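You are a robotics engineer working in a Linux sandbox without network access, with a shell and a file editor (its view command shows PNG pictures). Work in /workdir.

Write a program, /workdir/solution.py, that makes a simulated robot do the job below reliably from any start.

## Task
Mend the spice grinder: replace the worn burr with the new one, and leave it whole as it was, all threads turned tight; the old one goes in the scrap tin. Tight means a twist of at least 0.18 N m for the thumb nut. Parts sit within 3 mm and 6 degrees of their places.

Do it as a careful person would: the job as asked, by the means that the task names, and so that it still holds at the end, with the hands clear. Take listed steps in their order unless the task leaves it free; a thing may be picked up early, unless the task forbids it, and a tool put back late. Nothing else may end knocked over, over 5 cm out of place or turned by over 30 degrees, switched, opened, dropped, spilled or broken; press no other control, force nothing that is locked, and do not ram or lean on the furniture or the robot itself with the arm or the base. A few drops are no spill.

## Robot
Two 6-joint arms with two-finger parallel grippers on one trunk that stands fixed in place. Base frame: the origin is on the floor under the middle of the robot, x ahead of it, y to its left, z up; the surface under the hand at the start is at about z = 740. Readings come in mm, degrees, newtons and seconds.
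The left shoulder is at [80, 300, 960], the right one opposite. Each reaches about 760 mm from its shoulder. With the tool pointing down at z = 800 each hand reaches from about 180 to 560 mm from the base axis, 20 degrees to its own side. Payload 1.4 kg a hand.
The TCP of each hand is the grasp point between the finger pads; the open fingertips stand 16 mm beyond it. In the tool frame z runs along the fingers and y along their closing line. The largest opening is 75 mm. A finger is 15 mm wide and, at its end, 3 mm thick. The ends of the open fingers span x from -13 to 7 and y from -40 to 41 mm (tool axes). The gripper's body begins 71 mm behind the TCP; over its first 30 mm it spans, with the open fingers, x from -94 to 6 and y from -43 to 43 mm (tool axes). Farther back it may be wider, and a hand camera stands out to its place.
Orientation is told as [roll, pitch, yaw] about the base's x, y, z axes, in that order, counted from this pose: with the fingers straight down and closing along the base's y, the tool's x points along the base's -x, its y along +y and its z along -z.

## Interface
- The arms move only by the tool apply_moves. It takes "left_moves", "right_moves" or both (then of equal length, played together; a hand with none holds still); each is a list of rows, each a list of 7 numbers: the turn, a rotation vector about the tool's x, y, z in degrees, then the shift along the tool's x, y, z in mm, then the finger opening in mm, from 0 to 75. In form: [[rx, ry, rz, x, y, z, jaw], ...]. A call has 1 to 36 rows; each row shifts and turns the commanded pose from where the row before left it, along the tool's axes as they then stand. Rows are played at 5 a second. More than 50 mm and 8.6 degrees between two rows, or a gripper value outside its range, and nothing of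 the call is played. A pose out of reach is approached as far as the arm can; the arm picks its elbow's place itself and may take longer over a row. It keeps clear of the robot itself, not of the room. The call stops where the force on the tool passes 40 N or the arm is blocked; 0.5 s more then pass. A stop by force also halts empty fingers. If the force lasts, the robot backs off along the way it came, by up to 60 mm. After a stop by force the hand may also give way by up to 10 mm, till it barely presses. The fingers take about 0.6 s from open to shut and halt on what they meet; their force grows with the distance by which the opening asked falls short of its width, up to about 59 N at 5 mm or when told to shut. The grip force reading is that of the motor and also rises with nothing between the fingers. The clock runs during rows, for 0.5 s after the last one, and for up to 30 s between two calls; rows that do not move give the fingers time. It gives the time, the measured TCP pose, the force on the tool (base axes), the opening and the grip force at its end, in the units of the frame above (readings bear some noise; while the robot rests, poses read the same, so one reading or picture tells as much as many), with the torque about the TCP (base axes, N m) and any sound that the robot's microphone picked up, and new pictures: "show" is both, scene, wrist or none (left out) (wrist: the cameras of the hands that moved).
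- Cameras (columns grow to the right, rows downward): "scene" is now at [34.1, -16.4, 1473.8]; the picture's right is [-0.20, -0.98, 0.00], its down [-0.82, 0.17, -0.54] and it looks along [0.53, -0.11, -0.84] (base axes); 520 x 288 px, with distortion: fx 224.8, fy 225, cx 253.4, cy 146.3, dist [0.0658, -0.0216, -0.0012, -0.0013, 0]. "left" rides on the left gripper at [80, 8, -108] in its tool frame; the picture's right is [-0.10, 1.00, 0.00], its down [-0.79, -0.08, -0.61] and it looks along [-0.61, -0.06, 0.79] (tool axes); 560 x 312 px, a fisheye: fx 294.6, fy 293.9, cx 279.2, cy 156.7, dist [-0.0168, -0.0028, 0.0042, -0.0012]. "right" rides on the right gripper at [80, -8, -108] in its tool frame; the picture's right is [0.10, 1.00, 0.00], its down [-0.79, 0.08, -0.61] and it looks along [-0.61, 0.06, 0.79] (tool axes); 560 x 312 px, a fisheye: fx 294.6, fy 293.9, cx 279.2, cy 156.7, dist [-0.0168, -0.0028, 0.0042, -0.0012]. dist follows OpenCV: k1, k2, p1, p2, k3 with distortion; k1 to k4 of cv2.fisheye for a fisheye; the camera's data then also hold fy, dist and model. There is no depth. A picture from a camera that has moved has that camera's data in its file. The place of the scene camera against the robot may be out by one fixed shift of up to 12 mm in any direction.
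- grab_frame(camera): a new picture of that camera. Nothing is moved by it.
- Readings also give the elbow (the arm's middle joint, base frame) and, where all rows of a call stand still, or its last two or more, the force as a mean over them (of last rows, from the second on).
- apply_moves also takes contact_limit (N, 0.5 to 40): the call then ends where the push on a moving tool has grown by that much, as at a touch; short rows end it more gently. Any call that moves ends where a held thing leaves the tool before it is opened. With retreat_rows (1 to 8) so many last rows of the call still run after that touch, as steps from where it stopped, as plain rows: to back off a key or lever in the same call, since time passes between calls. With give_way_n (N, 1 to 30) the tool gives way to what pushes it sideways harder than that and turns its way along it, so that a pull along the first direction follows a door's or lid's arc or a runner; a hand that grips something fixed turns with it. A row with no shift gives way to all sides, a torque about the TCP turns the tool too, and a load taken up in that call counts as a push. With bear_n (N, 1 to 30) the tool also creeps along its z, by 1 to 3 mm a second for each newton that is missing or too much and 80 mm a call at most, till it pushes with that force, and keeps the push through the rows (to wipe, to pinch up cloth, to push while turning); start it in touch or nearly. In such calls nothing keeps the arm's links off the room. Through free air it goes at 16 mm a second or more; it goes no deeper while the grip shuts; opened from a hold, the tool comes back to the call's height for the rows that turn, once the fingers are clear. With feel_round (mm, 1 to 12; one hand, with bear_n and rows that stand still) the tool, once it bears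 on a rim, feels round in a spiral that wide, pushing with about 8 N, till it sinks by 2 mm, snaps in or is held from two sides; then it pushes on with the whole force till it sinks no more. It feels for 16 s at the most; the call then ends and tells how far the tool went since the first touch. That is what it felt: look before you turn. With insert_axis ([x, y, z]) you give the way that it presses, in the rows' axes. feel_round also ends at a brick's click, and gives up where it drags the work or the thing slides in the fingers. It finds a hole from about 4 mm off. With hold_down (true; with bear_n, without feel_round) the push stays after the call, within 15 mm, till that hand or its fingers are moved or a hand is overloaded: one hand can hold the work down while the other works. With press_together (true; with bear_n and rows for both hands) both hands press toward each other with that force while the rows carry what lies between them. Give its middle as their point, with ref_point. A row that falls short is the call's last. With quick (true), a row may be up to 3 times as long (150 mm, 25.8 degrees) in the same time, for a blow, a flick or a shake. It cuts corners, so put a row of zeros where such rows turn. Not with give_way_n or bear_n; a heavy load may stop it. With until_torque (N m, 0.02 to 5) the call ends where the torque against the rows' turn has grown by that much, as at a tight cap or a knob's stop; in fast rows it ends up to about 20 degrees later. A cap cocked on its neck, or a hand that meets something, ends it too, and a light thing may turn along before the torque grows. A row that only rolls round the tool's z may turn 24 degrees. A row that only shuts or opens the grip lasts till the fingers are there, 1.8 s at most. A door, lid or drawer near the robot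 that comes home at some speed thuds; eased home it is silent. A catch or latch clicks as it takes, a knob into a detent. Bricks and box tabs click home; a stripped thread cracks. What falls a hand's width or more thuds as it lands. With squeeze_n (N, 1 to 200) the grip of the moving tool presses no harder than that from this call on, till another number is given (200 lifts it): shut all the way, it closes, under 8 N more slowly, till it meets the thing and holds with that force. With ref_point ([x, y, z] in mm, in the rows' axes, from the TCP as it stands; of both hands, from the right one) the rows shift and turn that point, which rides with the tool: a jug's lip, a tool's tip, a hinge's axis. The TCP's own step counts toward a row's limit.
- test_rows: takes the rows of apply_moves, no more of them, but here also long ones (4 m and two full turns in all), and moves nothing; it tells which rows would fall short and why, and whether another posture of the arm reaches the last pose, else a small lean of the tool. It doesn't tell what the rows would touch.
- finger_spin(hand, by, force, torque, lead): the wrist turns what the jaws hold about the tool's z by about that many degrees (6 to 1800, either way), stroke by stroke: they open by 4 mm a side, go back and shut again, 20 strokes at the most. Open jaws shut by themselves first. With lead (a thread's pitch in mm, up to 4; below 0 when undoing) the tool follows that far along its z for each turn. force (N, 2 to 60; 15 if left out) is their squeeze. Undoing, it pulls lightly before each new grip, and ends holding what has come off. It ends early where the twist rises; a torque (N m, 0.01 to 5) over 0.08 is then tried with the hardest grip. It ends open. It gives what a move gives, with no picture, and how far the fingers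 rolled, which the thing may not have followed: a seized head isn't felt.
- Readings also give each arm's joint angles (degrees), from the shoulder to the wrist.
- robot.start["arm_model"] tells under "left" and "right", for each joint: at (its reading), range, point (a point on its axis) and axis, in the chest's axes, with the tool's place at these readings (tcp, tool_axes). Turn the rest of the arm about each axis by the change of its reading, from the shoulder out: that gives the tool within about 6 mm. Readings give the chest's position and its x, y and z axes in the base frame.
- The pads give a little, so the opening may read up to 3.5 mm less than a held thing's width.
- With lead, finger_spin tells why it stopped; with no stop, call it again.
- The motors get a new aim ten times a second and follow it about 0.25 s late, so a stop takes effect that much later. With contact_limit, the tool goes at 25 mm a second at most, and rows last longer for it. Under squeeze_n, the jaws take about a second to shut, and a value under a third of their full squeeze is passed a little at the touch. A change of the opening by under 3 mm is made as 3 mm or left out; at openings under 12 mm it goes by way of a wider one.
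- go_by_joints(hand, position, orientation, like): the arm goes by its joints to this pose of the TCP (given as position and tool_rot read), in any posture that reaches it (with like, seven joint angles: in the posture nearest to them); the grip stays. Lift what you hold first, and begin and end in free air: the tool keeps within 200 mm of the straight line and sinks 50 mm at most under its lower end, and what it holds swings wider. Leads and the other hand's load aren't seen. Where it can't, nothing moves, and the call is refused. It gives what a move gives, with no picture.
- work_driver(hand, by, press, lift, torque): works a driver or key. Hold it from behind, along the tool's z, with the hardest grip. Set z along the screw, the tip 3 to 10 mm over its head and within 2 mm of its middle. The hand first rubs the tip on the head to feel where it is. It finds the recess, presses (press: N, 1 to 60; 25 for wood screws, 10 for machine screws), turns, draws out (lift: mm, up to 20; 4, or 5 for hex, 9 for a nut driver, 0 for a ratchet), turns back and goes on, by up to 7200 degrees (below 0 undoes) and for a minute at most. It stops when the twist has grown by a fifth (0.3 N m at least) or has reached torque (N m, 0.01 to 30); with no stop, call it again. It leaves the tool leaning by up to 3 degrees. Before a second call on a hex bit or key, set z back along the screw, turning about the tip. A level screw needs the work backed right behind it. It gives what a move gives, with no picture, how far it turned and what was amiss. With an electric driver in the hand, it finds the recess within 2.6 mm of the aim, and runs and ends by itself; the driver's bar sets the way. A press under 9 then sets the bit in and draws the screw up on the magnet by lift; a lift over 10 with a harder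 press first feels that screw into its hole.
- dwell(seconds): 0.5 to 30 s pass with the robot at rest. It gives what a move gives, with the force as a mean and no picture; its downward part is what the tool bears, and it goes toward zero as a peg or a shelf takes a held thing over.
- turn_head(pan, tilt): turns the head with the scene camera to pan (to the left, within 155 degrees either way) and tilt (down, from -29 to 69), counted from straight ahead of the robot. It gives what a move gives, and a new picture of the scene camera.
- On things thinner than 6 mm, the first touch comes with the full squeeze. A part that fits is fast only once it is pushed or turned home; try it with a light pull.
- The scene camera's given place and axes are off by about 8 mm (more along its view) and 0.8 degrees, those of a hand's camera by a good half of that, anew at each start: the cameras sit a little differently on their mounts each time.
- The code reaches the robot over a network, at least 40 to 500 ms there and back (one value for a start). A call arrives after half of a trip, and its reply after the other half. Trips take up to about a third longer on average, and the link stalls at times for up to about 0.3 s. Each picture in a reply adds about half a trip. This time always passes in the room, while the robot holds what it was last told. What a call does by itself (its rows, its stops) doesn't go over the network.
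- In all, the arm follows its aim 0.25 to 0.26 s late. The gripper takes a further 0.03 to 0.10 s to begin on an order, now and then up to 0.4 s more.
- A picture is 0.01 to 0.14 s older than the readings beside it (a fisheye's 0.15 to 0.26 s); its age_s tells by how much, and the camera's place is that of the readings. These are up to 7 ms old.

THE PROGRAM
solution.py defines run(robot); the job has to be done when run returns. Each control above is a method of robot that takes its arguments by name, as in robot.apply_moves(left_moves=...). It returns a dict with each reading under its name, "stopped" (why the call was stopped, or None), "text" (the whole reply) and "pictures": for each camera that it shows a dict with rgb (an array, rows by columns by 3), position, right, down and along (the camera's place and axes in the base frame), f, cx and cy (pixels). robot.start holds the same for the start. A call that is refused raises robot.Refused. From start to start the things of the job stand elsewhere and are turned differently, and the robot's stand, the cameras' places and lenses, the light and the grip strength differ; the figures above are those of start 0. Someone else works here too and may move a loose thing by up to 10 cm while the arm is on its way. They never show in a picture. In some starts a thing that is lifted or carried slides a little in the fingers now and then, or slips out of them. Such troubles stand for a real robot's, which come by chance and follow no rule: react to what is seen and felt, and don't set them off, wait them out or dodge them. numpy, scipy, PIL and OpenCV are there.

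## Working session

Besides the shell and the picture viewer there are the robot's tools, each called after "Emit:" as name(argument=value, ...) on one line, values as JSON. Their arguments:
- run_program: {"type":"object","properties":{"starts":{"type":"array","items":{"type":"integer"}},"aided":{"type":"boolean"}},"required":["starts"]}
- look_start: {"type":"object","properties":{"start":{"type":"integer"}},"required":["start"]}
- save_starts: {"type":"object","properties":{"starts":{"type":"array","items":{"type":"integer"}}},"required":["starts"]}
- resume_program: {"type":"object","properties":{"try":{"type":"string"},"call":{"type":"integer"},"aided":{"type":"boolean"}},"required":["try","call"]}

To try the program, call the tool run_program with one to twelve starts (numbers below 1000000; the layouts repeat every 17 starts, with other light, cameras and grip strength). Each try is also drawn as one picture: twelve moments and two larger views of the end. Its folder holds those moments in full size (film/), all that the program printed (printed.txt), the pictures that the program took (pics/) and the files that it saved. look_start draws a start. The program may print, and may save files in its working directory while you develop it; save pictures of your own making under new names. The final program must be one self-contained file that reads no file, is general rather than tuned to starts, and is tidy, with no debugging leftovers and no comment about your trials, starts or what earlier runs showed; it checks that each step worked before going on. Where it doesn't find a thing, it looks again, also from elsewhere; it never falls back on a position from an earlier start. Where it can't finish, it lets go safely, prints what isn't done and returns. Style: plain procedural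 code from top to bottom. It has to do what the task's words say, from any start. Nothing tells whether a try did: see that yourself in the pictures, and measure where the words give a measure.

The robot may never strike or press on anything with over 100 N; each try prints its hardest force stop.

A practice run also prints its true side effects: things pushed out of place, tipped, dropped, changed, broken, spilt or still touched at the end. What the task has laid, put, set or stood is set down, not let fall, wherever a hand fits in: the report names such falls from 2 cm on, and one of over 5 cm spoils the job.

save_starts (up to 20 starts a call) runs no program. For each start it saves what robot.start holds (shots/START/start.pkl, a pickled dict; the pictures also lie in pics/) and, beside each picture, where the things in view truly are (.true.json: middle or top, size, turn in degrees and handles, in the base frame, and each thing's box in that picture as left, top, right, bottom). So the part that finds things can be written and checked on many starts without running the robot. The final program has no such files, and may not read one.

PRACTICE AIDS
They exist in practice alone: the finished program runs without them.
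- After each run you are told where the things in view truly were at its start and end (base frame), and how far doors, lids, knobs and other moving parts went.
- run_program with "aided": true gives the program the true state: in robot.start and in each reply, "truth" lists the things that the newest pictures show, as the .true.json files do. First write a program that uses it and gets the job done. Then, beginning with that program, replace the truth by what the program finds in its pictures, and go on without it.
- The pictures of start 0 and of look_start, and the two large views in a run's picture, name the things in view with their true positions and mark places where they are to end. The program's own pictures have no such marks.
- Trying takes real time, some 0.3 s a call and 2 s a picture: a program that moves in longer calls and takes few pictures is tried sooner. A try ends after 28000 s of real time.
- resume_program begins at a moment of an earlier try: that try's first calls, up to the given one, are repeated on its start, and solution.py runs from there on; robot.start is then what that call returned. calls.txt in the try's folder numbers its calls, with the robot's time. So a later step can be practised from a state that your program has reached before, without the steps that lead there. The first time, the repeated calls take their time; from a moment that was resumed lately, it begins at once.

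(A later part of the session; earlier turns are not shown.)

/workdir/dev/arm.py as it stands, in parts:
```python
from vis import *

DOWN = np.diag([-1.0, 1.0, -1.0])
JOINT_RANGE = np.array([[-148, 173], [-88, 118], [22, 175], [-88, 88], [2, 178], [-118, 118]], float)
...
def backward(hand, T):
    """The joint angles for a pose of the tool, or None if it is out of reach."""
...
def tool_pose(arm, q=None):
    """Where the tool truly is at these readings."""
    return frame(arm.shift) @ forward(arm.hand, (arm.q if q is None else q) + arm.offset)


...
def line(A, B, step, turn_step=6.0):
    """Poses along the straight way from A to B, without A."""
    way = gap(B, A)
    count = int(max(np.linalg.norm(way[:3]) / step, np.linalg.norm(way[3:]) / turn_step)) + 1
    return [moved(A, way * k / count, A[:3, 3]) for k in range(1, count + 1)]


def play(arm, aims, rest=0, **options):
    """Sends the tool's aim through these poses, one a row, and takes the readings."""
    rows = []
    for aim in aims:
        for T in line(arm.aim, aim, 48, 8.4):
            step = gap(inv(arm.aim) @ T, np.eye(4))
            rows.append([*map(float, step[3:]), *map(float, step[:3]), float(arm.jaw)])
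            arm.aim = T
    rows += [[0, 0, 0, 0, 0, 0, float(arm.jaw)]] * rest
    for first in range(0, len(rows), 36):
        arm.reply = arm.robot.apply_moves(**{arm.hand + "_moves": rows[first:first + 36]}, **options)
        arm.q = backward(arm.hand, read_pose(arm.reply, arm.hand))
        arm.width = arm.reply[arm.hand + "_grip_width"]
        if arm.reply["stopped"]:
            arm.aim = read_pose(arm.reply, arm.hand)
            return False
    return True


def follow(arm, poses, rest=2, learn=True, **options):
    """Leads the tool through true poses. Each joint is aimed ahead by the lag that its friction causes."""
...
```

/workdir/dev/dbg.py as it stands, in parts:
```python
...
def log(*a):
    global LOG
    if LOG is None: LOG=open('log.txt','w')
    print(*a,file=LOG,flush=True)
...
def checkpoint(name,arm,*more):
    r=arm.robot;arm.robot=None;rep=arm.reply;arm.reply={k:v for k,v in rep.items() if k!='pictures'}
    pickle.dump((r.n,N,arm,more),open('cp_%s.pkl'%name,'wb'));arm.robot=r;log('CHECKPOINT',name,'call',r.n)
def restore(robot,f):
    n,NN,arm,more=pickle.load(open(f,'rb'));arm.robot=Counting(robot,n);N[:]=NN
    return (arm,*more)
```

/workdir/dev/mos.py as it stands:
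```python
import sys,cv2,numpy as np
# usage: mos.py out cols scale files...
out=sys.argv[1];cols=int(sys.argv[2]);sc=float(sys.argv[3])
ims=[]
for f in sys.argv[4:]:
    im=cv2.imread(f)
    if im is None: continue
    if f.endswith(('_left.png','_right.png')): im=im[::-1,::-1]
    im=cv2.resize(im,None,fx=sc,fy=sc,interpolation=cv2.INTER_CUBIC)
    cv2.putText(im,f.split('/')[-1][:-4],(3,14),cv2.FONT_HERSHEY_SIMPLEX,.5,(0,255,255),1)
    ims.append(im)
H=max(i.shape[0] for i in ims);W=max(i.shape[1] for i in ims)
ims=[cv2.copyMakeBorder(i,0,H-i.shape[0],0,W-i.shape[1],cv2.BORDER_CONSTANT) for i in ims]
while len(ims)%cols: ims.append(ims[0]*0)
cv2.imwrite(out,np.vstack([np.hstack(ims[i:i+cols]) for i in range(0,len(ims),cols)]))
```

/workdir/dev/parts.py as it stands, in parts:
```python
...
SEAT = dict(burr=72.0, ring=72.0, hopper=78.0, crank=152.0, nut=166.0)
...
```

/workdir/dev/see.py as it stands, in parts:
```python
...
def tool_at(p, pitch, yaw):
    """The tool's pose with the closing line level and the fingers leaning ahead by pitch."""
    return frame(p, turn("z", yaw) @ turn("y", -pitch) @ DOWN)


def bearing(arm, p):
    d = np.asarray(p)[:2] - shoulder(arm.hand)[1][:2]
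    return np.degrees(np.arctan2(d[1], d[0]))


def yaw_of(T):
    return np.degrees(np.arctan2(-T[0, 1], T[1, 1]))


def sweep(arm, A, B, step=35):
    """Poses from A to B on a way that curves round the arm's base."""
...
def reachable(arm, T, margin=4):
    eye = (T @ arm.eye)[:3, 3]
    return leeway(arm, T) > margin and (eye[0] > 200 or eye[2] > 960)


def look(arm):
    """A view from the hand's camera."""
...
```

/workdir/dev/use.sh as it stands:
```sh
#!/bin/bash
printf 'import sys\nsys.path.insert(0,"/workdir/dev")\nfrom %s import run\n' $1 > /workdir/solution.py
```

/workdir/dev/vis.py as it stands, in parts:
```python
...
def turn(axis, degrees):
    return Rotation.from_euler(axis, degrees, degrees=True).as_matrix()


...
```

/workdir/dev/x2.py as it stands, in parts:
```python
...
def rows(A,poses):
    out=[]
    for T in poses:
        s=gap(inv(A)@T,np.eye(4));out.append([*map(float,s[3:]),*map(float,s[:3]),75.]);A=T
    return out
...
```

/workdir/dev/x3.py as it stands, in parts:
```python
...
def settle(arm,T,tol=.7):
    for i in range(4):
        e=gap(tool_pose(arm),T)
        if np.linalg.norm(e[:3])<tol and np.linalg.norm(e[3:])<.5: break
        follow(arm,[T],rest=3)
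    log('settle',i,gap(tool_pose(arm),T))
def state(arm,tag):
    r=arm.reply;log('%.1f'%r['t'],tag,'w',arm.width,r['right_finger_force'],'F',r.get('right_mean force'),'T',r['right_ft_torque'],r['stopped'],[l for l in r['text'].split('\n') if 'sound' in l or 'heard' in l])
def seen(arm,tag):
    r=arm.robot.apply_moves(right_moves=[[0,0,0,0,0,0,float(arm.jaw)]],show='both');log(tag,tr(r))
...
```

```bash
cd /workdir; cut -c1-260 runs/009_start0/log.txt | tail -n +18 | sed -E 's/burr \[411[^|]*\|//; s/ring[^|]*\|//; s/\| burr.*//'
```

```text
47.5 turn 0 w 24.9 34.4 F [-5.05, 1.29, -1.61] T [-0.17, 0.24, -0.11] None []
60.2 turn 1 w 24.9 35.1 F [-5.85, 0.91, 0.12] T [-0.06, -0.08, -0.06] None []
72.9 turn 2 w 24.6 34.3 F [-5.11, 0.99, 0.04] T [-0.11, 0.28, -0.11] None []
85.7 turn 3 w 24.9 34.6 F [-5.6, 1.31, 0.1] T [-0.13, 0.17, -0.08] None []
98.7 turn 4 w 24.9 33.9 F [-5.9, 1.44, -0.16] T [-0.13, 0.16, -0.06] None []
111.9 turn 5 w 24.6 34.2 F [-6.06, 1.36, 0.0] T [-0.14, 0.15, -0.08] None []
124.7 turn 6 w 24.9 34.7 F [-5.5, 1.4, 0.27] T [-0.08, 0.09, -0.12] None []
137.6 turn 7 w 24.9 34.7 F [-5.7, 1.18, 0.02] T [-0.04, 0.17, -0.05] None []
139.6 lift w 24.9 34.3 F [-3.43, 1.38, -6.59] T [-0.07, 0.17, -0.09] None []
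[-0.26 -0.65 -0.9  -0.18  0.04  0.15]
base [418, -255, 828] y-116 t0 |   hopp [424, -258, 855] y-116 t0 | cran [407, -289, 908] y-116 t5 | nut [424, -258, 918] y-79 t0 
154.1 turn 8 w 24.6 34.8 F [-5.68, 1.45, -0.06] T [-0.11, 0.3, -0.08] None []
156.1 lift w 24.6 34.8 F [-5.42, 2.15, -7.68] T [-0.13, 0.2, -0.09] None []
[-0.26 -0.5  -0.27 -0.36  0.18  0.27]
base [418, -255, 828] y-116 t0 |   hopp [424, -258, 855] y-116 t0 | cran [407, -289, 908] y-116 t5 | nut [424, -258, 918] y62 t0 
170.7 turn 9 w 24.9 35.2 F [-6.12, 1.1, 0.12] T [-0.13, -0.06, -0.07] None []
172.7 lift w 24.9 34.8 F [-3.78, 1.55, -6.82] T [-0.08, 0.05, -0.04] None []
[ 0.13 -0.46 -0.85 -0.11  0.1   0.5 ]
base [418, -255, 828] y-116 t0 |   hopp [424, -258, 855] y-116 t0 | cran [407, -289, 908] y-116 t5 | nut [424, -258, 918] y-157 t0 
187.2 turn 10 w 24.9 35.0 F [-6.02, 1.73, 0.24] T [-0.13, 0.09, -0.07] None []
189.2 lift w 24.9 35.1 F [-2.64, 0.5, -6.15] T [0.06, 0.08, 0.02] None []
[-0.19  1.   -0.13  0.16  0.05  0.02]
base [418, -255, 828] y-116 t0 |   hopp [423, -258, 855] y-116 t0 | cran [407, -289, 908] y-116 t5 | nut [424, -258, 919] y-18 t0 
204.2 turn 11 w 24.6 35.0 F [-5.23, 1.08, 0.14] T [-0.12, 0.12, -0.06] None []
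206.2 lift w 24.6 34.3 F [-4.76, 1.6, -7.46] T [-0.09, 0.05, -0.01] None []
[-0.56 -1.07 -1.15 -0.22  0.24  0.02]
base [418, -255, 828] y-116 t0 |   hopp [423, -258, 855] y-116 t0 | cran [407, -289, 908] y-116 t5 | nut [424, -258, 919] y123 t0 
220.6 turn 12 w 24.9 35.0 F [-5.56, 1.49, -0.28] T [-0.07, 0.13, -0.09] None []
222.6 lift w 24.9 34.7 F [-3.14, -0.51, -5.63] T [0.14, -0.06, 0.04] None []
[ 0.11  1.77 -0.37  0.07  0.17  0.25]
base [418, -255, 828] y-116 t0 |   hopp [423, -258, 855] y-116 t0 | cran [407, -289, 908] y-116 t5 | nut [424, -258, 920] y-96 t0 
237.3 turn 13 w 24.9 34.7 F [-5.72, 1.68, -0.16] T [-0.14, 0.15, -0.1] None []
239.3 lift w 24.9 34.4 F [-4.53, 1.01, -6.83] T [0.11, 0.2, -0.1] None []
[-0.28  1.15 -1.6  -0.1   0.1   0.7 ]
base [418, -255, 828] y-116 t0 |   hopp [423, -258, 855] y-116 t0 | cran [407, -289, 908] y-116 t5 | nut [424, -258, 920] y44 t0 
254.1 turn 14 w 24.6 34.8 F [-6.48, 1.69, 0.03] T [-0.23, 0.08, -0.1] None []
256.1 lift w 24.6 34.5 F [-5.91, 2.34, -7.95] T [-0.22, -0.08, -0.01] None []
[-0.26 -0.8  -0.84 -0.46  0.5   0.07]
base [418, -255, 828] y-116 t0 |   hopp [423, -258, 855] y-116 t0 | cran [407, -289, 908] y-116 t5 | nut [424, -258, 920] y-177 t0 
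271.0 turn 15 w 24.9 35.2 F [-6.1, 1.4, -0.22] T [-0.05, 0.02, -0.01] None []
273.0 lift w 24.9 35.4 F [-1.79, -0.22, -2.73] T [0.06, -0.05, 0.02] None []
[-0.49  0.32  2.62 -0.18  0.42  0.2 ]
base [418, -255, 828] y-116 t0 |   hopp [423, -258, 855] y-116 t0 | cran [407, -289, 908] y-116 t5 | nut [423, -260, 924] y-36 t1 
 base [418, -255, 828] y-116 t0 |   hopp [423, -258, 855] y-116 t0 | cran [407, -289, 908] y-116 t5 | nut [422, -259, 950] y-36 t1 
 base [418, -255, 828] y-116 t0 |   hopp [423, -258, 855] y-116 t0 | cran [407, -289, 908] y-116 t5 | nut [422, -258, 953] y-106 t0 
CHECKPOINT nutoff call 126
```

```bash
cd /workdir
cat > dev/x5.py <<'E'
from x3 import *
GRIP=dict(nut=(25,4,20),crank=(25,4,19.5),hopper=(25,4,72),ring=(35,5.5,25),burr=(35,4,23.5))
def gp(name,p,yaw,up=0):
    pit,u,v=GRIP[name];return tool_at(np.array(p)+turn('z',yaw)@[-u,0,v+up],pit,yaw)
def polar(r,az): return np.array([60+r*np.cos(np.radians(az)),-300+r*np.sin(np.radians(az)),740])
def at_z(T,z): T=T.copy();T[2,3]=z;return T
def travel(arm,T,z=970):
    A=tool_pose(arm);a=at_z(A,max(z,A[2,3]));b=at_z(T,max(z,T[2,3]))
    follow(arm,line(A,a,30)+sweep(arm,a,b)+line(b,T,30),rest=4)
def straight(arm,T,step=5,**kw): follow(arm,line(tool_pose(arm),T,step),rest=3,**kw)
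def park(arm,name,p,yaw,jaw,z):
    travel(arm,gp(name,p,yaw,25),z);look(arm);straight(arm,gp(name,p,yaw,0));look(arm);state(arm,'down');seen(arm,'down')
    arm.jaw=jaw;play(arm,[],1);look(arm);straight(arm,gp(name,p,yaw,35),10);look(arm);seen(arm,'parked')
def photos(arm,p,L):
    for pit,side,back,up in L:
        yaw=bearing(arm,p)+side;T=tool_at(p+turn('z',yaw)@[-back,0,up],pit,yaw)
        if reachable(arm,T): follow(arm,sweep(arm,tool_pose(arm),T),rest=4);look(arm)
def run(robot):
    arm,G=restore(robot,'/workdir/runs/009_start0/cp_nutoff.pkl');g=G[:3,3];az=bearing(arm,g)
    park(arm,'nut',polar(470,25),25,50,970)
    left=['hopper','crank']
    for name,yaw,jaw,lift,p,pyaw in(('crank',yaw_of(G)+180,40,45,polar(440,38),38+30),('hopper',az,36,115,polar(350,44),44),('ring',az,66,120,polar(320,-14),-14),('burr',az,44,120,polar(340,-28),-28)):
        CTX['step']=name;log('====',name,N)
        s=g+[0,0,SEAT[name]]
        arm.jaw=75
        travel(arm,tool_at(g+turn('z',az)@[-50,0,230],20,az));look(arm)
        photos(arm,g,[(30,35,30,215),(45,-30,70,170),(45,0,60,150)] if name in('crank','hopper') else [(10,0,0,225),(45,0,20,190),(45,-30,40,150),(40,30,50,115),(35,0,60,115)])
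        arm.jaw=jaw
        if name in('crank','hopper'): travel(arm,gp(name,s,yaw,50))
        else: straight(arm,gp(name,s,yaw,20),10)
        look(arm);straight(arm,gp(name,s,yaw));settle(arm,gp(name,s,yaw));look(arm)
        arm.jaw=0;play(arm,[],1,squeeze_n=30);state(arm,'grip');look(arm);seen(arm,'grip')
        for u in(15,lift/2,lift): straight(arm,gp(name,s,yaw,u),learn=False);state(arm,'lift');look(arm);seen(arm,'lift')
        park(arm,name,p,pyaw,min(75,jaw+10),tool_pose(arm)[2,3])
        arm.jaw=75;photos(arm,p+[0,0,SEAT['nut']*0],[(20,0,0,110 if name=='hopper' else 60),(0,0,-30,120 if name=='hopper' else 60)])
        checkpoint(name,arm,G)
    CTX['step']='bare';log('==== bare',N)
    travel(arm,tool_at(g+turn('z',az)@[-50,0,230],20,az));look(arm)
    photos(arm,g,[(10,0,0,225),(45,0,20,190),(45,45,10,185),(45,-30,0,170),(45,-30,40,150),(45,20,10,140),(40,30,50,115),(35,0,60,115),(35,0,10,105)])
    checkpoint('bare',arm,G)
E
dev/use.sh x5
```

```text
(no output)
```

Emit:
resume_program(try="009_start0", call=126, aided=true)

```text
start 0: the program crashed; ended at 404 s after 91 calls; force stops 0; side effects: none; picture: runs/010_start0/film.png
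truly, at the start (base frame, mm): spice grinder base middle [418.0, -255.0, 828.0], turned -116.0 degrees; new burr middle [411.0, -535.0, 762.0], turned -35.0 degrees; grinding ring middle [424.0, -258.0, 827.0], turned -116.0 degrees; brass hopper middle [424.0, -258.0, 855.0], turned -116.0 degrees; grinder crank middle [408.0, -289.0, 910.0], turned -116.0 degrees; thumb nut middle [424.0, -258.0, 914.0], turned -116.0 degrees; worn burr middle [424.0, -258.0, 824.0], turned -116.0 degrees; scrap tin top [545.0, 88.0, 744.0], turned -108.0 degrees; spares board middle [454.0, -485.0, 745.0], turned -86.0 degrees; scrap tin middle [545.0, 88.0, 754.0], turned -108.0 degrees; spice grinder leaflet middle [708.0, -267.0, 873.0], turned -91.0 degrees
truly, at the end (base frame, mm): spice grinder base middle [418.0, -255.0, 828.0], turned -116.0 degrees; new burr middle [411.0, -535.0, 762.0], turned -35.0 degrees; grinding ring middle [423.0, -258.0, 827.0], turned -116.0 degrees; brass hopper middle [308.0, -59.0, 777.0], turned -79.0 degrees; grinder crank middle [392.0, -62.0, 758.0], turned -112.0 degrees; thumb nut middle [485.0, -103.0, 749.0], turned -88.0 degrees; worn burr middle [423.0, -258.0, 824.0], turned -116.0 degrees; scrap tin top [545.0, 88.0, 744.0], turned -108.0 degrees; scrap tin middle [545.0, 88.0, 754.0], turned -108.0 degrees; spice grinder leaflet middle [708.0, -267.0, 873.0], turned -91.0 degrees
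Traceback (most recent call last):
  File "/workdir/dev/x5.py", line 26, in run
    travel(arm,tool_at(g+turn('z',az)@[-50,0,230],20,az));look(arm)
    ~~~~~~^^^^^^^^^^^^^^^^^^^^^^^^^^^^^^^^^^^^^^^^^^^^^^^
  File "/workdir/dev/x5.py", line 9, in travel
    follow(arm,line(A,a,30)+sweep(arm,a,b)+line(b,T,30),rest=4)
    ~~~~~~^^^^^^^^^^^^^^^^^^^^^^^^^^^^^^^^^^^^^^^^^^^^^^^^^^^^^
  File "/workdir/dev/arm.py", line 115, in follow
    raise Trouble("a place is out of the arm's reach")
arm.Trouble: a place is out of the arm's reach
```

```bash
cd /workdir; ls runs; cut -c1-260 runs/010_start0/log.txt | sed -E 's/burr \[411[^|]*\|//'
```

```text
002_start13
003_start13
004_start0
005_start0
005_start15
005_start7
005_start9
006_start0
007_start0
008_start0
009_start0
010_start0
288.1 down w 24.9 35.2 F [0.24, 0.41, 1.71] T [0.01, 0.05, 0.04] None []
down base [418, -255, 828] y-116 t0 |  ring [423, -258, 827] y-116 t0 | hopp [423, -258, 855] y-116 t0 | cran [407, -289, 908] y-116 t5 | nut [485, -103, 750] y-88 t0 | burr [423, -258, 824] y-116 t0
parked base [418, -255, 828] y-116 t0 | ring [423, -258, 827] y-116 t0 | hopp [423, -258, 855] y-116 t0 | cran [407, -289, 908] y-116 t5 | nut [485, -103, 749] y-88 t0 | burr [423, -258, 824] y-116 t0
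==== crank [25, 7]
settle 3 [ 0.48  0.34  0.78 -0.07 -0.1   0.06]
322.9 grip w 21.8 29.5 F [3.89, -0.03, 0.64] T [-0.03, 0.03, 0.05] None []
grip base [418, -255, 828] y-116 t0 |  ring [423, -258, 827] y-116 t0 | hopp [423, -258, 855] y-116 t0 | cran [408, -290, 908] y-116 t4 | nut [485, -103, 749] y-88 t0 | burr [423, -258, 824] y-116 t0
325.8 lift w 21.8 28.9 F [0.13, 0.26, -3.4] T [0.04, -0.02, -0.11] None []
lift base [418, -255, 828] y-116 t0 |  ring [423, -258, 827] y-116 t0 | hopp [423, -258, 855] y-116 t0 | cran [408, -290, 918] y-116 t4 | nut [485, -103, 749] y-88 t0 | burr [423, -258, 824] y-116 t0
328.7 lift w 21.8 28.9 F [-0.36, -0.24, -3.45] T [0.08, -0.05, 0.05] None []
lift base [418, -255, 828] y-116 t0 |  ring [423, -258, 827] y-116 t0 | hopp [423, -258, 855] y-116 t0 | cran [406, -290, 926] y-116 t4 | nut [485, -103, 749] y-88 t0 | burr [423, -258, 824] y-116 t0
332.2 lift w 21.8 29.0 F [-0.09, 0.26, -3.41] T [-0.01, -0.03, -0.06] None []
lift base [418, -255, 828] y-116 t0 |  ring [423, -258, 827] y-116 t0 | hopp [423, -258, 855] y-116 t0 | cran [405, -290, 948] y-116 t3 | nut [485, -103, 749] y-88 t0 | burr [423, -258, 824] y-116 t0
340.0 down w 21.6 29.2 F [-1.54, 0.24, 3.94] T [-0.18, 0.07, -0.09] None []
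down base [418, -255, 828] y-116 t0 |  hopp [423, -258, 855] y-116 t0 | cran [392, -62, 760] y-112 t3 | nut [485, -103, 749] y-88 t0
parked base [418, -255, 828] y-116 t0 | ring [423, -258, 827] y-116 t0 | hopp [423, -258, 855] y-116 t0 | cran [392, -62, 758] y-112 t0 | nut [485, -103, 749] y-88 t0
CHECKPOINT crank call 176
==== hopper [40, 7]
settle 3 [ 0.07 -0.25  0.36  0.   -0.02  0.1 ]
374.8 grip w 18.8 30.1 F [2.75, 0.86, 0.43] T [0.06, 0.06, -0.08] None []
grip base [418, -255, 828] y-116 t0 |  ring [423, -258, 827] y-116 t0 | hopp [423, -258, 855] y-116 t0 | cran [392, -62, 758] y-112 t0 | nut [485, -103, 749] y-88 t0 | burr [423, -258, 824] y-116 t0
377.8 lift w 18.8 30.1 F [0.96, -0.37, -5.15] T [0.02, -0.04, 0.09] None []
lift base [418, -255, 828] y-116 t0 |  ring [423, -258, 827] y-116 t0 | hopp [423, -258, 862] y-116 t1 | cran [392, -62, 758] y-112 t0 | nut [485, -103, 749] y-88 t0 | burr [423, -258, 824] y-116 t0
382.1 lift w 18.8 29.3 F [1.06, 0.04, -4.6] T [-0.07, 0.01, 0.03] None []
lift base [418, -255, 828] y-116 t0 |  ring [423, -258, 827] y-116 t0 | hopp [420, -259, 907] y-116 t1 | cran [392, -62, 758] y-112 t0 | nut [485, -103, 749] y-88 t0 | burr [423, -258, 824] y-116 t0
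387.0 lift w 18.8 30.1 F [-0.53, -0.82, -5.32] T [-0.04, -0.03, 0.03] None []
lift base [418, -255, 828] y-116 t0 |  ring [423, -258, 827] y-116 t0 | hopp [415, -259, 960] y-116 t2 | cran [392, -62, 758] y-112 t0 | nut [485, -103, 749] y-88 t0 | burr [423, -258, 824] y-116 t0
394.8 down w 18.8 29.6 F [-1.14, 0.62, 3.63] T [0.03, 0.04, -0.02] None []
down base [418, -255, 828] y-116 t0 | hopp [309, -59, 777] y-79 t1 | cran [392, -62, 758] y-112 t0 | nut [485, -103, 749] y-88 t0
parked base [418, -255, 828] y-116 t0 | ring [423, -258, 827] y-116 t0 | hopp [308, -59, 777] y-79 t0 | cran [392, -62, 758] y-112 t0 | nut [485, -103, 749] y-88 t0
CHECKPOINT hopper call 217
==== ring [56, 7]
```

```bash
cd /workdir && python3 dev/mos.py /tmp/m.png 3 1.0 runs/010_start0/v0{20,23,26,32,35,37,41,44,47,49,50,56}_right.png; python3 - <<'E'
import sys;sys.path.insert(0,'dev')
from see import *
import glob
for f in sorted(glob.glob('runs/010_start0/v*.pkl')):
    d=pickle.load(open(f,'rb'));print(f[-8:-4],d['t'],d['ctx'],d['width'],d['tool'][:3,3],d['q'])
E
```

```text
v022 285.7 {} 24.9 [480.52 -98.25 783.02] [24.25 47.31 85.82 29.27 89.46 -2.34]
v023 288.1 {} 24.9 [ 483.42 -101.53  762.04] [23.83 49.28 87.95 24.07 89.8  -1.77]
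v024 290.2 {} 49.8 [ 483.54 -102.14  761.79] [23.79 49.34 87.86 24.19 89.89 -1.81]
v025 292.4 {} 49.8 [ 483.66 -104.29  792.03] [23.76 46.03 86.02 29.82 90.43 -2.03]
v026 297.5 {'step': 'crank'} 74.8 [ 371.14 -264.86  967.56] [  6.47   6.49 101.35  58.94  90.89  -0.9 ]
v027 300.5 {'step': 'crank'} 74.8 [ 404.95 -276.88  955.07] [ -0.67   8.39 103.77  50.78  71.01 -39.46]
v028 304.5 {'step': 'crank'} 74.8 [ 359.87 -230.28  908.13] [ 22.99  -4.01 133.29  23.   120.91  35.52]
v029 307.1 {'step': 'crank'} 74.8 [ 363.87 -263.04  886.76] [  6.49  -7.64 144.17   5.57  90.02  -0.88]
v030 311.7 {'step': 'crank'} 39.8 [ 422.9  -261.41  964.54] [  2.19  19.38  86.1   68.16  68.97 -60.45]
v031 321.1 {'step': 'crank'} 39.8 [ 422.32 -259.73  912.28] [  2.34  21.27  95.45  57.48  68.75 -60.33]
v032 322.9 {'step': 'crank'} 21.8 [ 421.43 -259.87  912.  ] [  2.26  21.24  95.56  57.53  68.64 -59.98]
v033 325.8 {'step': 'crank'} 21.8 [ 421.3  -259.65  921.84] [  2.29  21.26  93.19  60.51  68.58 -60.52]
v034 328.7 {'step': 'crank'} 21.8 [ 420.11 -260.76  928.89] [  2.27  21.18  91.59  62.61  68.96 -59.98]
v035 332.2 {'step': 'crank'} 21.8 [ 418.72 -261.09  951.3 ] [  2.22  20.68  87.11  68.05  68.87 -60.47]
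v036 337.6 {'step': 'crank'} 21.8 [400.23 -31.16 783.68] [ 34.33  41.97  95.09  29.05  77.06 -32.15]
v037 340.0 {'step': 'crank'} 21.6 [403.03 -29.98 765.  ] [ 34.19  44.69  95.22  26.01  76.82 -32.45]
v038 342.1 {'step': 'crank'} 49.8 [406.44 -29.37 762.75] [ 34.    45.09  95.27  24.84  76.82 -32.39]
v039 344.3 {'step': 'crank'} 49.8 [402.47 -33.76 790.15] [ 33.83  41.45  94.23  30.74  76.79 -32.5 ]
v040 348.0 {'step': 'crank'} 74.8 [408.24 -31.78 799.63] [35.72 43.   88.46 35.42 90.01 -2.51]
v041 352.4 {'step': 'hopper'} 74.8 [ 375.53 -266.86  970.12] [  6.05   6.73 100.62  58.74  90.92  -0.72]
v042 355.4 {'step': 'hopper'} 74.8 [ 402.41 -276.17  953.24] [ -0.64   8.5  103.9   51.26  70.81 -39.64]
v043 359.4 {'step': 'hopper'} 74.8 [ 360.16 -229.24  906.24] [ 23.08  -3.7  133.45  22.51 120.76  35.33]
v044 362.0 {'step': 'hopper'} 74.8 [ 366.35 -262.29  889.33] [  6.65  -7.61 143.72   5.59  90.21  -0.75]
v045 365.4 {'step': 'hopper'} 36.4 [ 417.01 -258.53  938.43] [  6.6   12.96 101.43  47.49  90.73  -1.14]
v046 373.0 {'step': 'hopper'} 36.4 [ 419.69 -257.2   890.36] [  6.62  16.21 108.71  36.77  90.43  -1.12]
v047 374.8 {'step': 'hopper'} 18.8 [ 419.69 -257.52  890.36] [  6.57  16.21 108.72  36.76  90.45  -1.07]
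v048 377.8 {'step': 'hopper'} 18.8 [ 419.4  -256.71  897.67] [  6.79  16.08 106.96  39.24  90.69  -0.97]
v049 382.1 {'step': 'hopper'} 18.8 [ 417.08 -257.72  942.37] [ 6.6  13.71 99.36 49.82 90.51 -0.96]
v050 387.0 {'step': 'hopper'} 18.8 [ 412.73 -256.94  995.32] [ 6.8  13.17 87.72 63.1  90.58 -0.77]
v051 392.4 {'step': 'hopper'} 18.8 [301.12 -61.56 831.11] [ 41.42  17.99 121.13  24.41  88.88  -3.44]
v052 394.8 {'step': 'hopper'} 18.8 [306.03 -59.02 814.16] [ 41.3   20.5  122.76  18.96  89.07  -3.52]
v053 396.8 {'step': 'hopper'} 45.9 [309.95 -56.21 815.09] [ 41.28  20.46 122.96  17.49  89.18  -3.52]
v054 399.0 {'step': 'hopper'} 45.9 [307.71 -60.91 846.63] [ 41.03  16.05 119.96  26.    89.3   -3.68]
v055 401.7 {'step': 'hopper'} 75.0 [312.15 -56.13 851.98] [ 41.27  19.78 112.42  34.2   89.62  -3.62]
v056 404.1 {'step': 'hopper'} 75.0 [332.09 -37.52 863.44] [41.89 42.39 74.21 69.96 90.89 -3.39][ WARN:0@0.006] global loadsave.cpp:275 findDecoder imread_('runs/010_start0/v020_right.png'): can't open/read file: check file path/integrity
```

View /tmp/m.png

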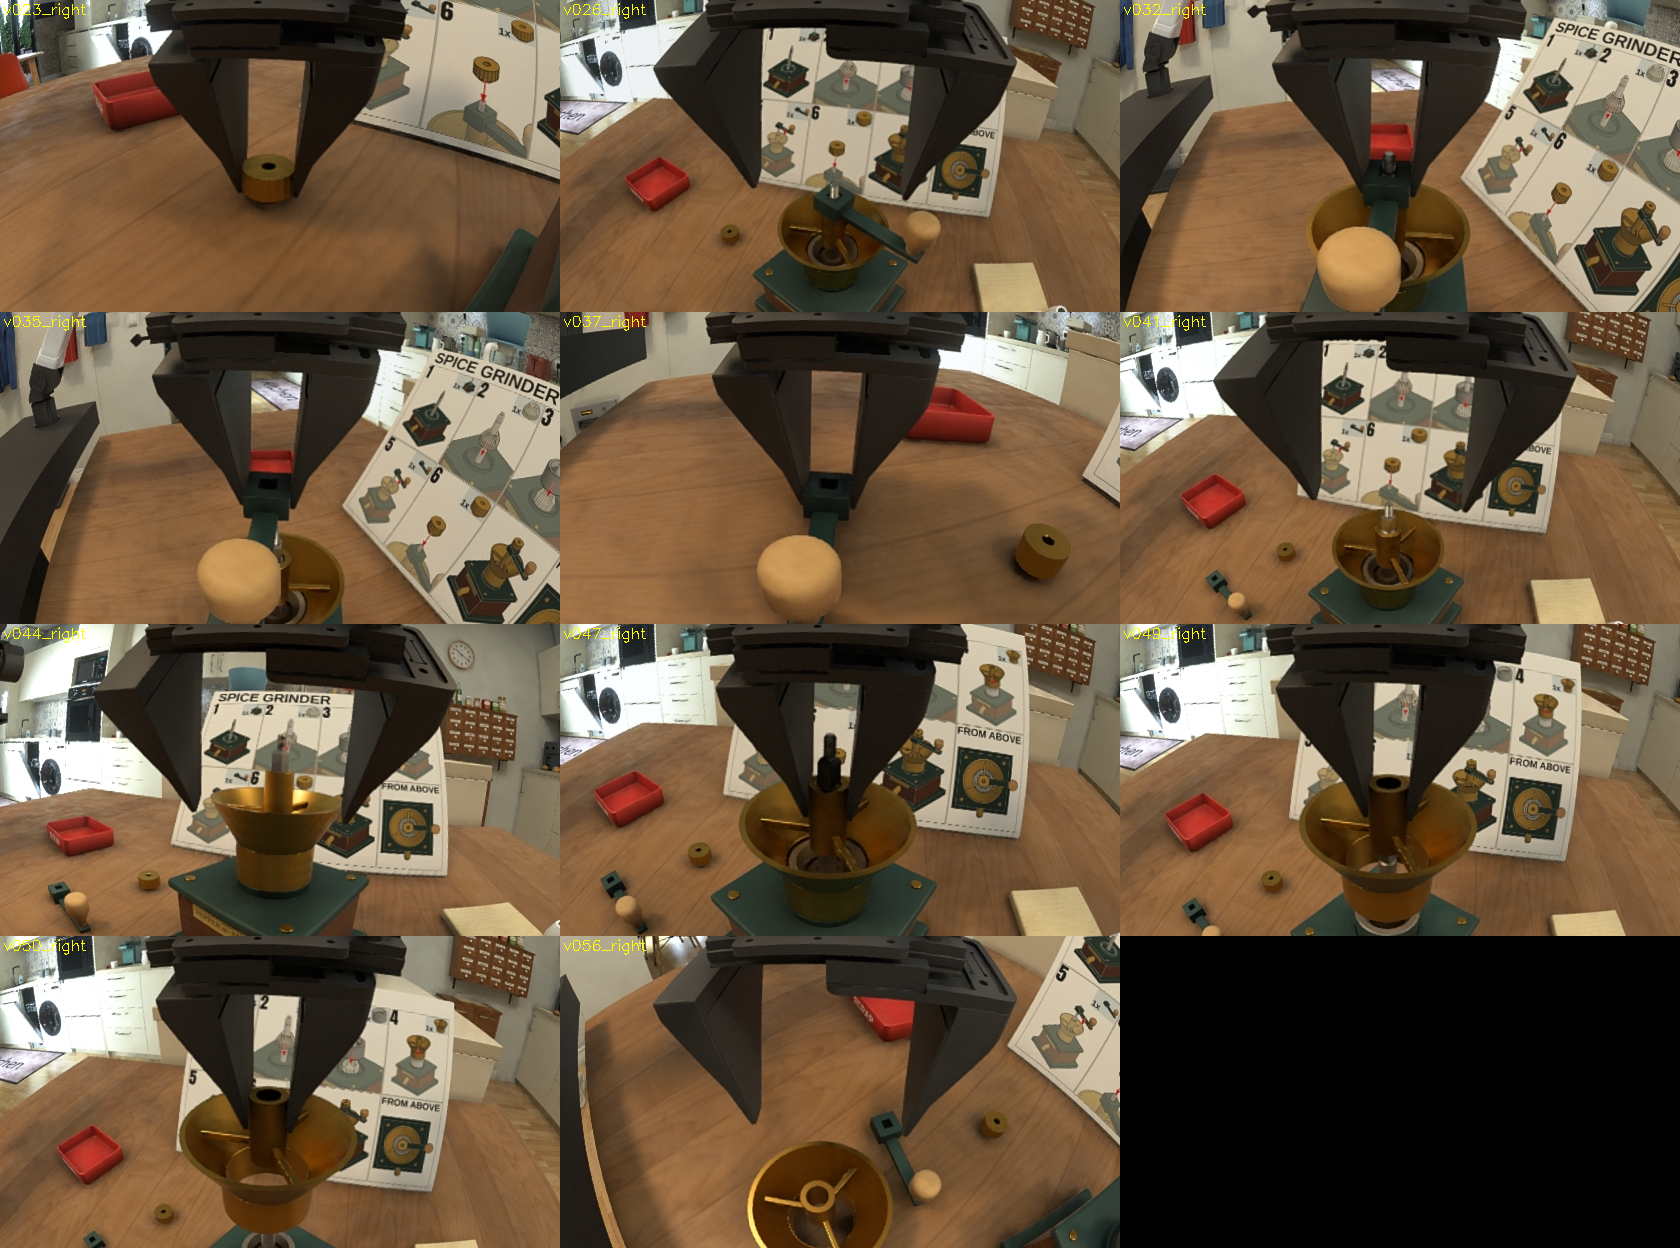

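```bash
cd /workdir && python3 - <<'E'
import re
s=open('dev/arm.py').read()
s=s.replace("from vis import *\n","from vis import *\nimport dbg\n",1)
s=s.replace("""        if arm.reply["stopped"]:
            arm.aim""","""        dbg.trace(arm, rows[first:first + 36], first + 36 >= len(rows), backward(arm.hand, arm.aim))
        if arm.reply["stopped"]:
            arm.aim""")
open('dev/arm.py','w').write(s)
open('dev/dbg.py','a').write('''
def trace(arm,rows,last,qc):
    r=arm.reply
    with open('trace.pkl','ab') as f: pickle.dump(dict(t=r['t'],rows=rows,last=last,qc=qc,q=arm.q,F=r.get('right_mean force'),F1=r['right_contact_force'],T=r['right_ft_torque'],w=arm.width,gf=r['right_finger_force'],ctx=dict(CTX),text=r['text']),f)
def traces(run):
    out=[];f=open(run+'/trace.pkl','rb')
    while True:
        try: out.append(pickle.load(f))
        except EOFError: return out
''')
s=open('dev/x5.py').read()
s=s.replace("a=at_z(A,max(z,A[2,3]));","a=at_z(A,max(z,A[2,3]))\n    if not reachable(arm,a): a=tool_at(a[:3,3],25,yaw_of(a))\n    ")
s=s.replace("restore(robot,'/workdir/runs/009_start0/cp_nutoff.pkl')","restore(robot,'/workdir/runs/010_start0/cp_hopper.pkl')").replace("    park(arm,'nut',polar(470,25),25,50,970)\n","")
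s=s.replace("(('crank',yaw_of(G)+180,40,45,polar(440,38),38+30),('hopper',az,36,115,polar(350,44),44),","(")
open('dev/x5.py','w').write(s)
E
```

```text
(no output)
```

Emit:
resume_program(try="010_start0", call=217, aided=true)

```text
start 0: the program ran to its end; ended at 553 s after 112 calls; force stops 0; side effects: none; picture: runs/011_start0/film.png
truly, at the start (base frame, mm): spice grinder base middle [418.0, -255.0, 828.0], turned -116.0 degrees; new burr middle [411.0, -535.0, 762.0], turned -35.0 degrees; grinding ring middle [424.0, -258.0, 827.0], turned -116.0 degrees; brass hopper middle [424.0, -258.0, 855.0], turned -116.0 degrees; grinder crank middle [408.0, -289.0, 910.0], turned -116.0 degrees; thumb nut middle [424.0, -258.0, 914.0], turned -116.0 degrees; worn burr middle [424.0, -258.0, 824.0], turned -116.0 degrees; scrap tin top [545.0, 88.0, 744.0], turned -108.0 degrees; spares board middle [454.0, -485.0, 745.0], turned -86.0 degrees; scrap tin middle [545.0, 88.0, 754.0], turned -108.0 degrees; spice grinder leaflet middle [708.0, -267.0, 873.0], turned -91.0 degrees
truly, at the end (base frame, mm): spice grinder base middle [418.0, -255.0, 828.0], turned -116.0 degrees; new burr middle [411.0, -535.0, 762.0], turned -35.0 degrees; grinding ring middle [372.0, -378.0, 755.0], turned -137.0 degrees; brass hopper middle [308.0, -59.0, 777.0], turned -79.0 degrees; grinder crank middle [392.0, -62.0, 758.0], turned -112.0 degrees; thumb nut middle [485.0, -103.0, 749.0], turned -88.0 degrees; worn burr middle [360.0, -462.0, 752.0], turned -156.0 degrees; scrap tin top [545.0, 88.0, 744.0], turned -108.0 degrees; spares board middle [454.0, -485.0, 745.0], turned -86.0 degrees; scrap tin middle [545.0, 88.0, 754.0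], turned -108.0 degrees; spice grinder leaflet middle [708.0, -267.0, 873.0], turned -91.0 degrees
```

```bash
cd /workdir; ls runs | tail -1; cut -c1-260 runs/011_start0/log.txt | sed -E 's/burr \[411[^|]*\|//; s/hopp.*nut[^|]*\|//'
```

```text
011_start0
==== ring [56, 7]
settle 3 [ 0.84 -0.19  0.61 -0.08 -0.13 -0.04]
435.1 grip w 44.5 30.0 F [-2.12, 0.59, 5.19] T [0.05, -0.19, 0.02] None []
grip base [418, -255, 828] y-116 t0 |  ring [424, -258, 827] y-116 t0 | hopp [308, -59, 777] y-79 t0 | cran [392, -62, 758] y-112 t0 | nut [485, -103, 749] y-88 t0
438.0 lift w 44.5 30.3 F [0.73, 0.24, -4.83] T [-0.07, -0.05, 0.02] None []
lift base [418, -255, 828] y-116 t0 |  ring [422, -257, 837] y-116 t1 |  burr [423, -258, 824] y-118 t0
442.4 lift w 44.5 30.4 F [-0.37, 0.0, -4.84] T [-0.06, -0.01, -0.03] None []
lift base [418, -255, 828] y-116 t0 |  ring [415, -258, 877] y-116 t2 |  burr [423, -258, 824] y-119 t0
447.6 lift w 44.5 30.6 F [-0.44, 0.22, -4.81] T [0.04, -0.06, 0.08] None []
lift base [418, -255, 828] y-116 t0 |  ring [415, -258, 937] y-117 t2 |  burr [423, -258, 824] y-119 t0
454.5 down w 44.5 30.3 F [-0.02, 0.82, 3.81] T [0.01, 0.18, -0.07] None []
down base [418, -255, 828] y-116 t0 |  ring [372, -378, 755] y-137 t0 |  burr [423, -258, 824] y-119 t0
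parked base [418, -255, 828] y-116 t0 |  ring [372, -378, 755] y-137 t0 |  burr [423, -258, 824] y-119 t0
CHECKPOINT ring call 263
==== burr [74, 7]
settle 3 [ 2.56 -0.94  3.94 -0.   -0.62 -0.23]
494.6 grip w 30.8 26.9 F [-3.24, 1.28, 8.01] T [-0.1, -0.37, -0.05] None []
grip base [418, -255, 828] y-116 t0 |  ring [372, -378, 755] y-137 t0 |  burr [424, -257, 824] y-121 t0
497.6 lift w 30.8 27.3 F [0.13, 0.56, -3.77] T [-0.03, -0.06, 0.01] None []
lift base [418, -255, 828] y-116 t0 |  ring [372, -378, 755] y-137 t0 |  burr [423, -258, 833] y-121 t0
501.9 lift w 30.8 27.5 F [0.75, -0.17, -3.91] T [0.07, -0.06, -0.03] None []
lift base [418, -255, 828] y-116 t0 |  ring [372, -378, 755] y-137 t0 |  burr [423, -259, 878] y-121 t0
506.8 lift w 30.8 27.2 F [0.06, -0.56, -3.63] T [0.04, -0.06, -0.03] None []
lift base [418, -255, 828] y-116 t0 |  ring [372, -378, 755] y-137 t0 |  burr [417, -259, 934] y-121 t1
514.2 down w 30.8 26.9 F [-2.08, 1.11, 7.98] T [0.07, -0.01, -0.03] None []
down base [418, -255, 828] y-116 t0 |  ring [372, -378, 755] y-137 t0 |  burr [360, -462, 752] y-156 t0
parked base [418, -255, 828] y-116 t0 |  ring [372, -378, 755] y-137 t0 |  burr [360, -462, 752] y-156 t0
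CHECKPOINT burr call 309
==== bare [92, 7]
CHECKPOINT bare call 329
```

```bash
cd /workdir && python3 dev/mos.py /tmp/m.png 3 1.0 runs/011_start0/v0{57,61,62,65,68,70,75,79,80,83,85,88}_right.png; python3 dev/mos.py /tmp/m2.png 3 1.0 runs/011_start0/v0{93,94,95,96,97,98,99}_right.png runs/011_start0/v10?_right.png  runs/011_start0/v0{74,92}_right.png
```

```text
(no output)
```

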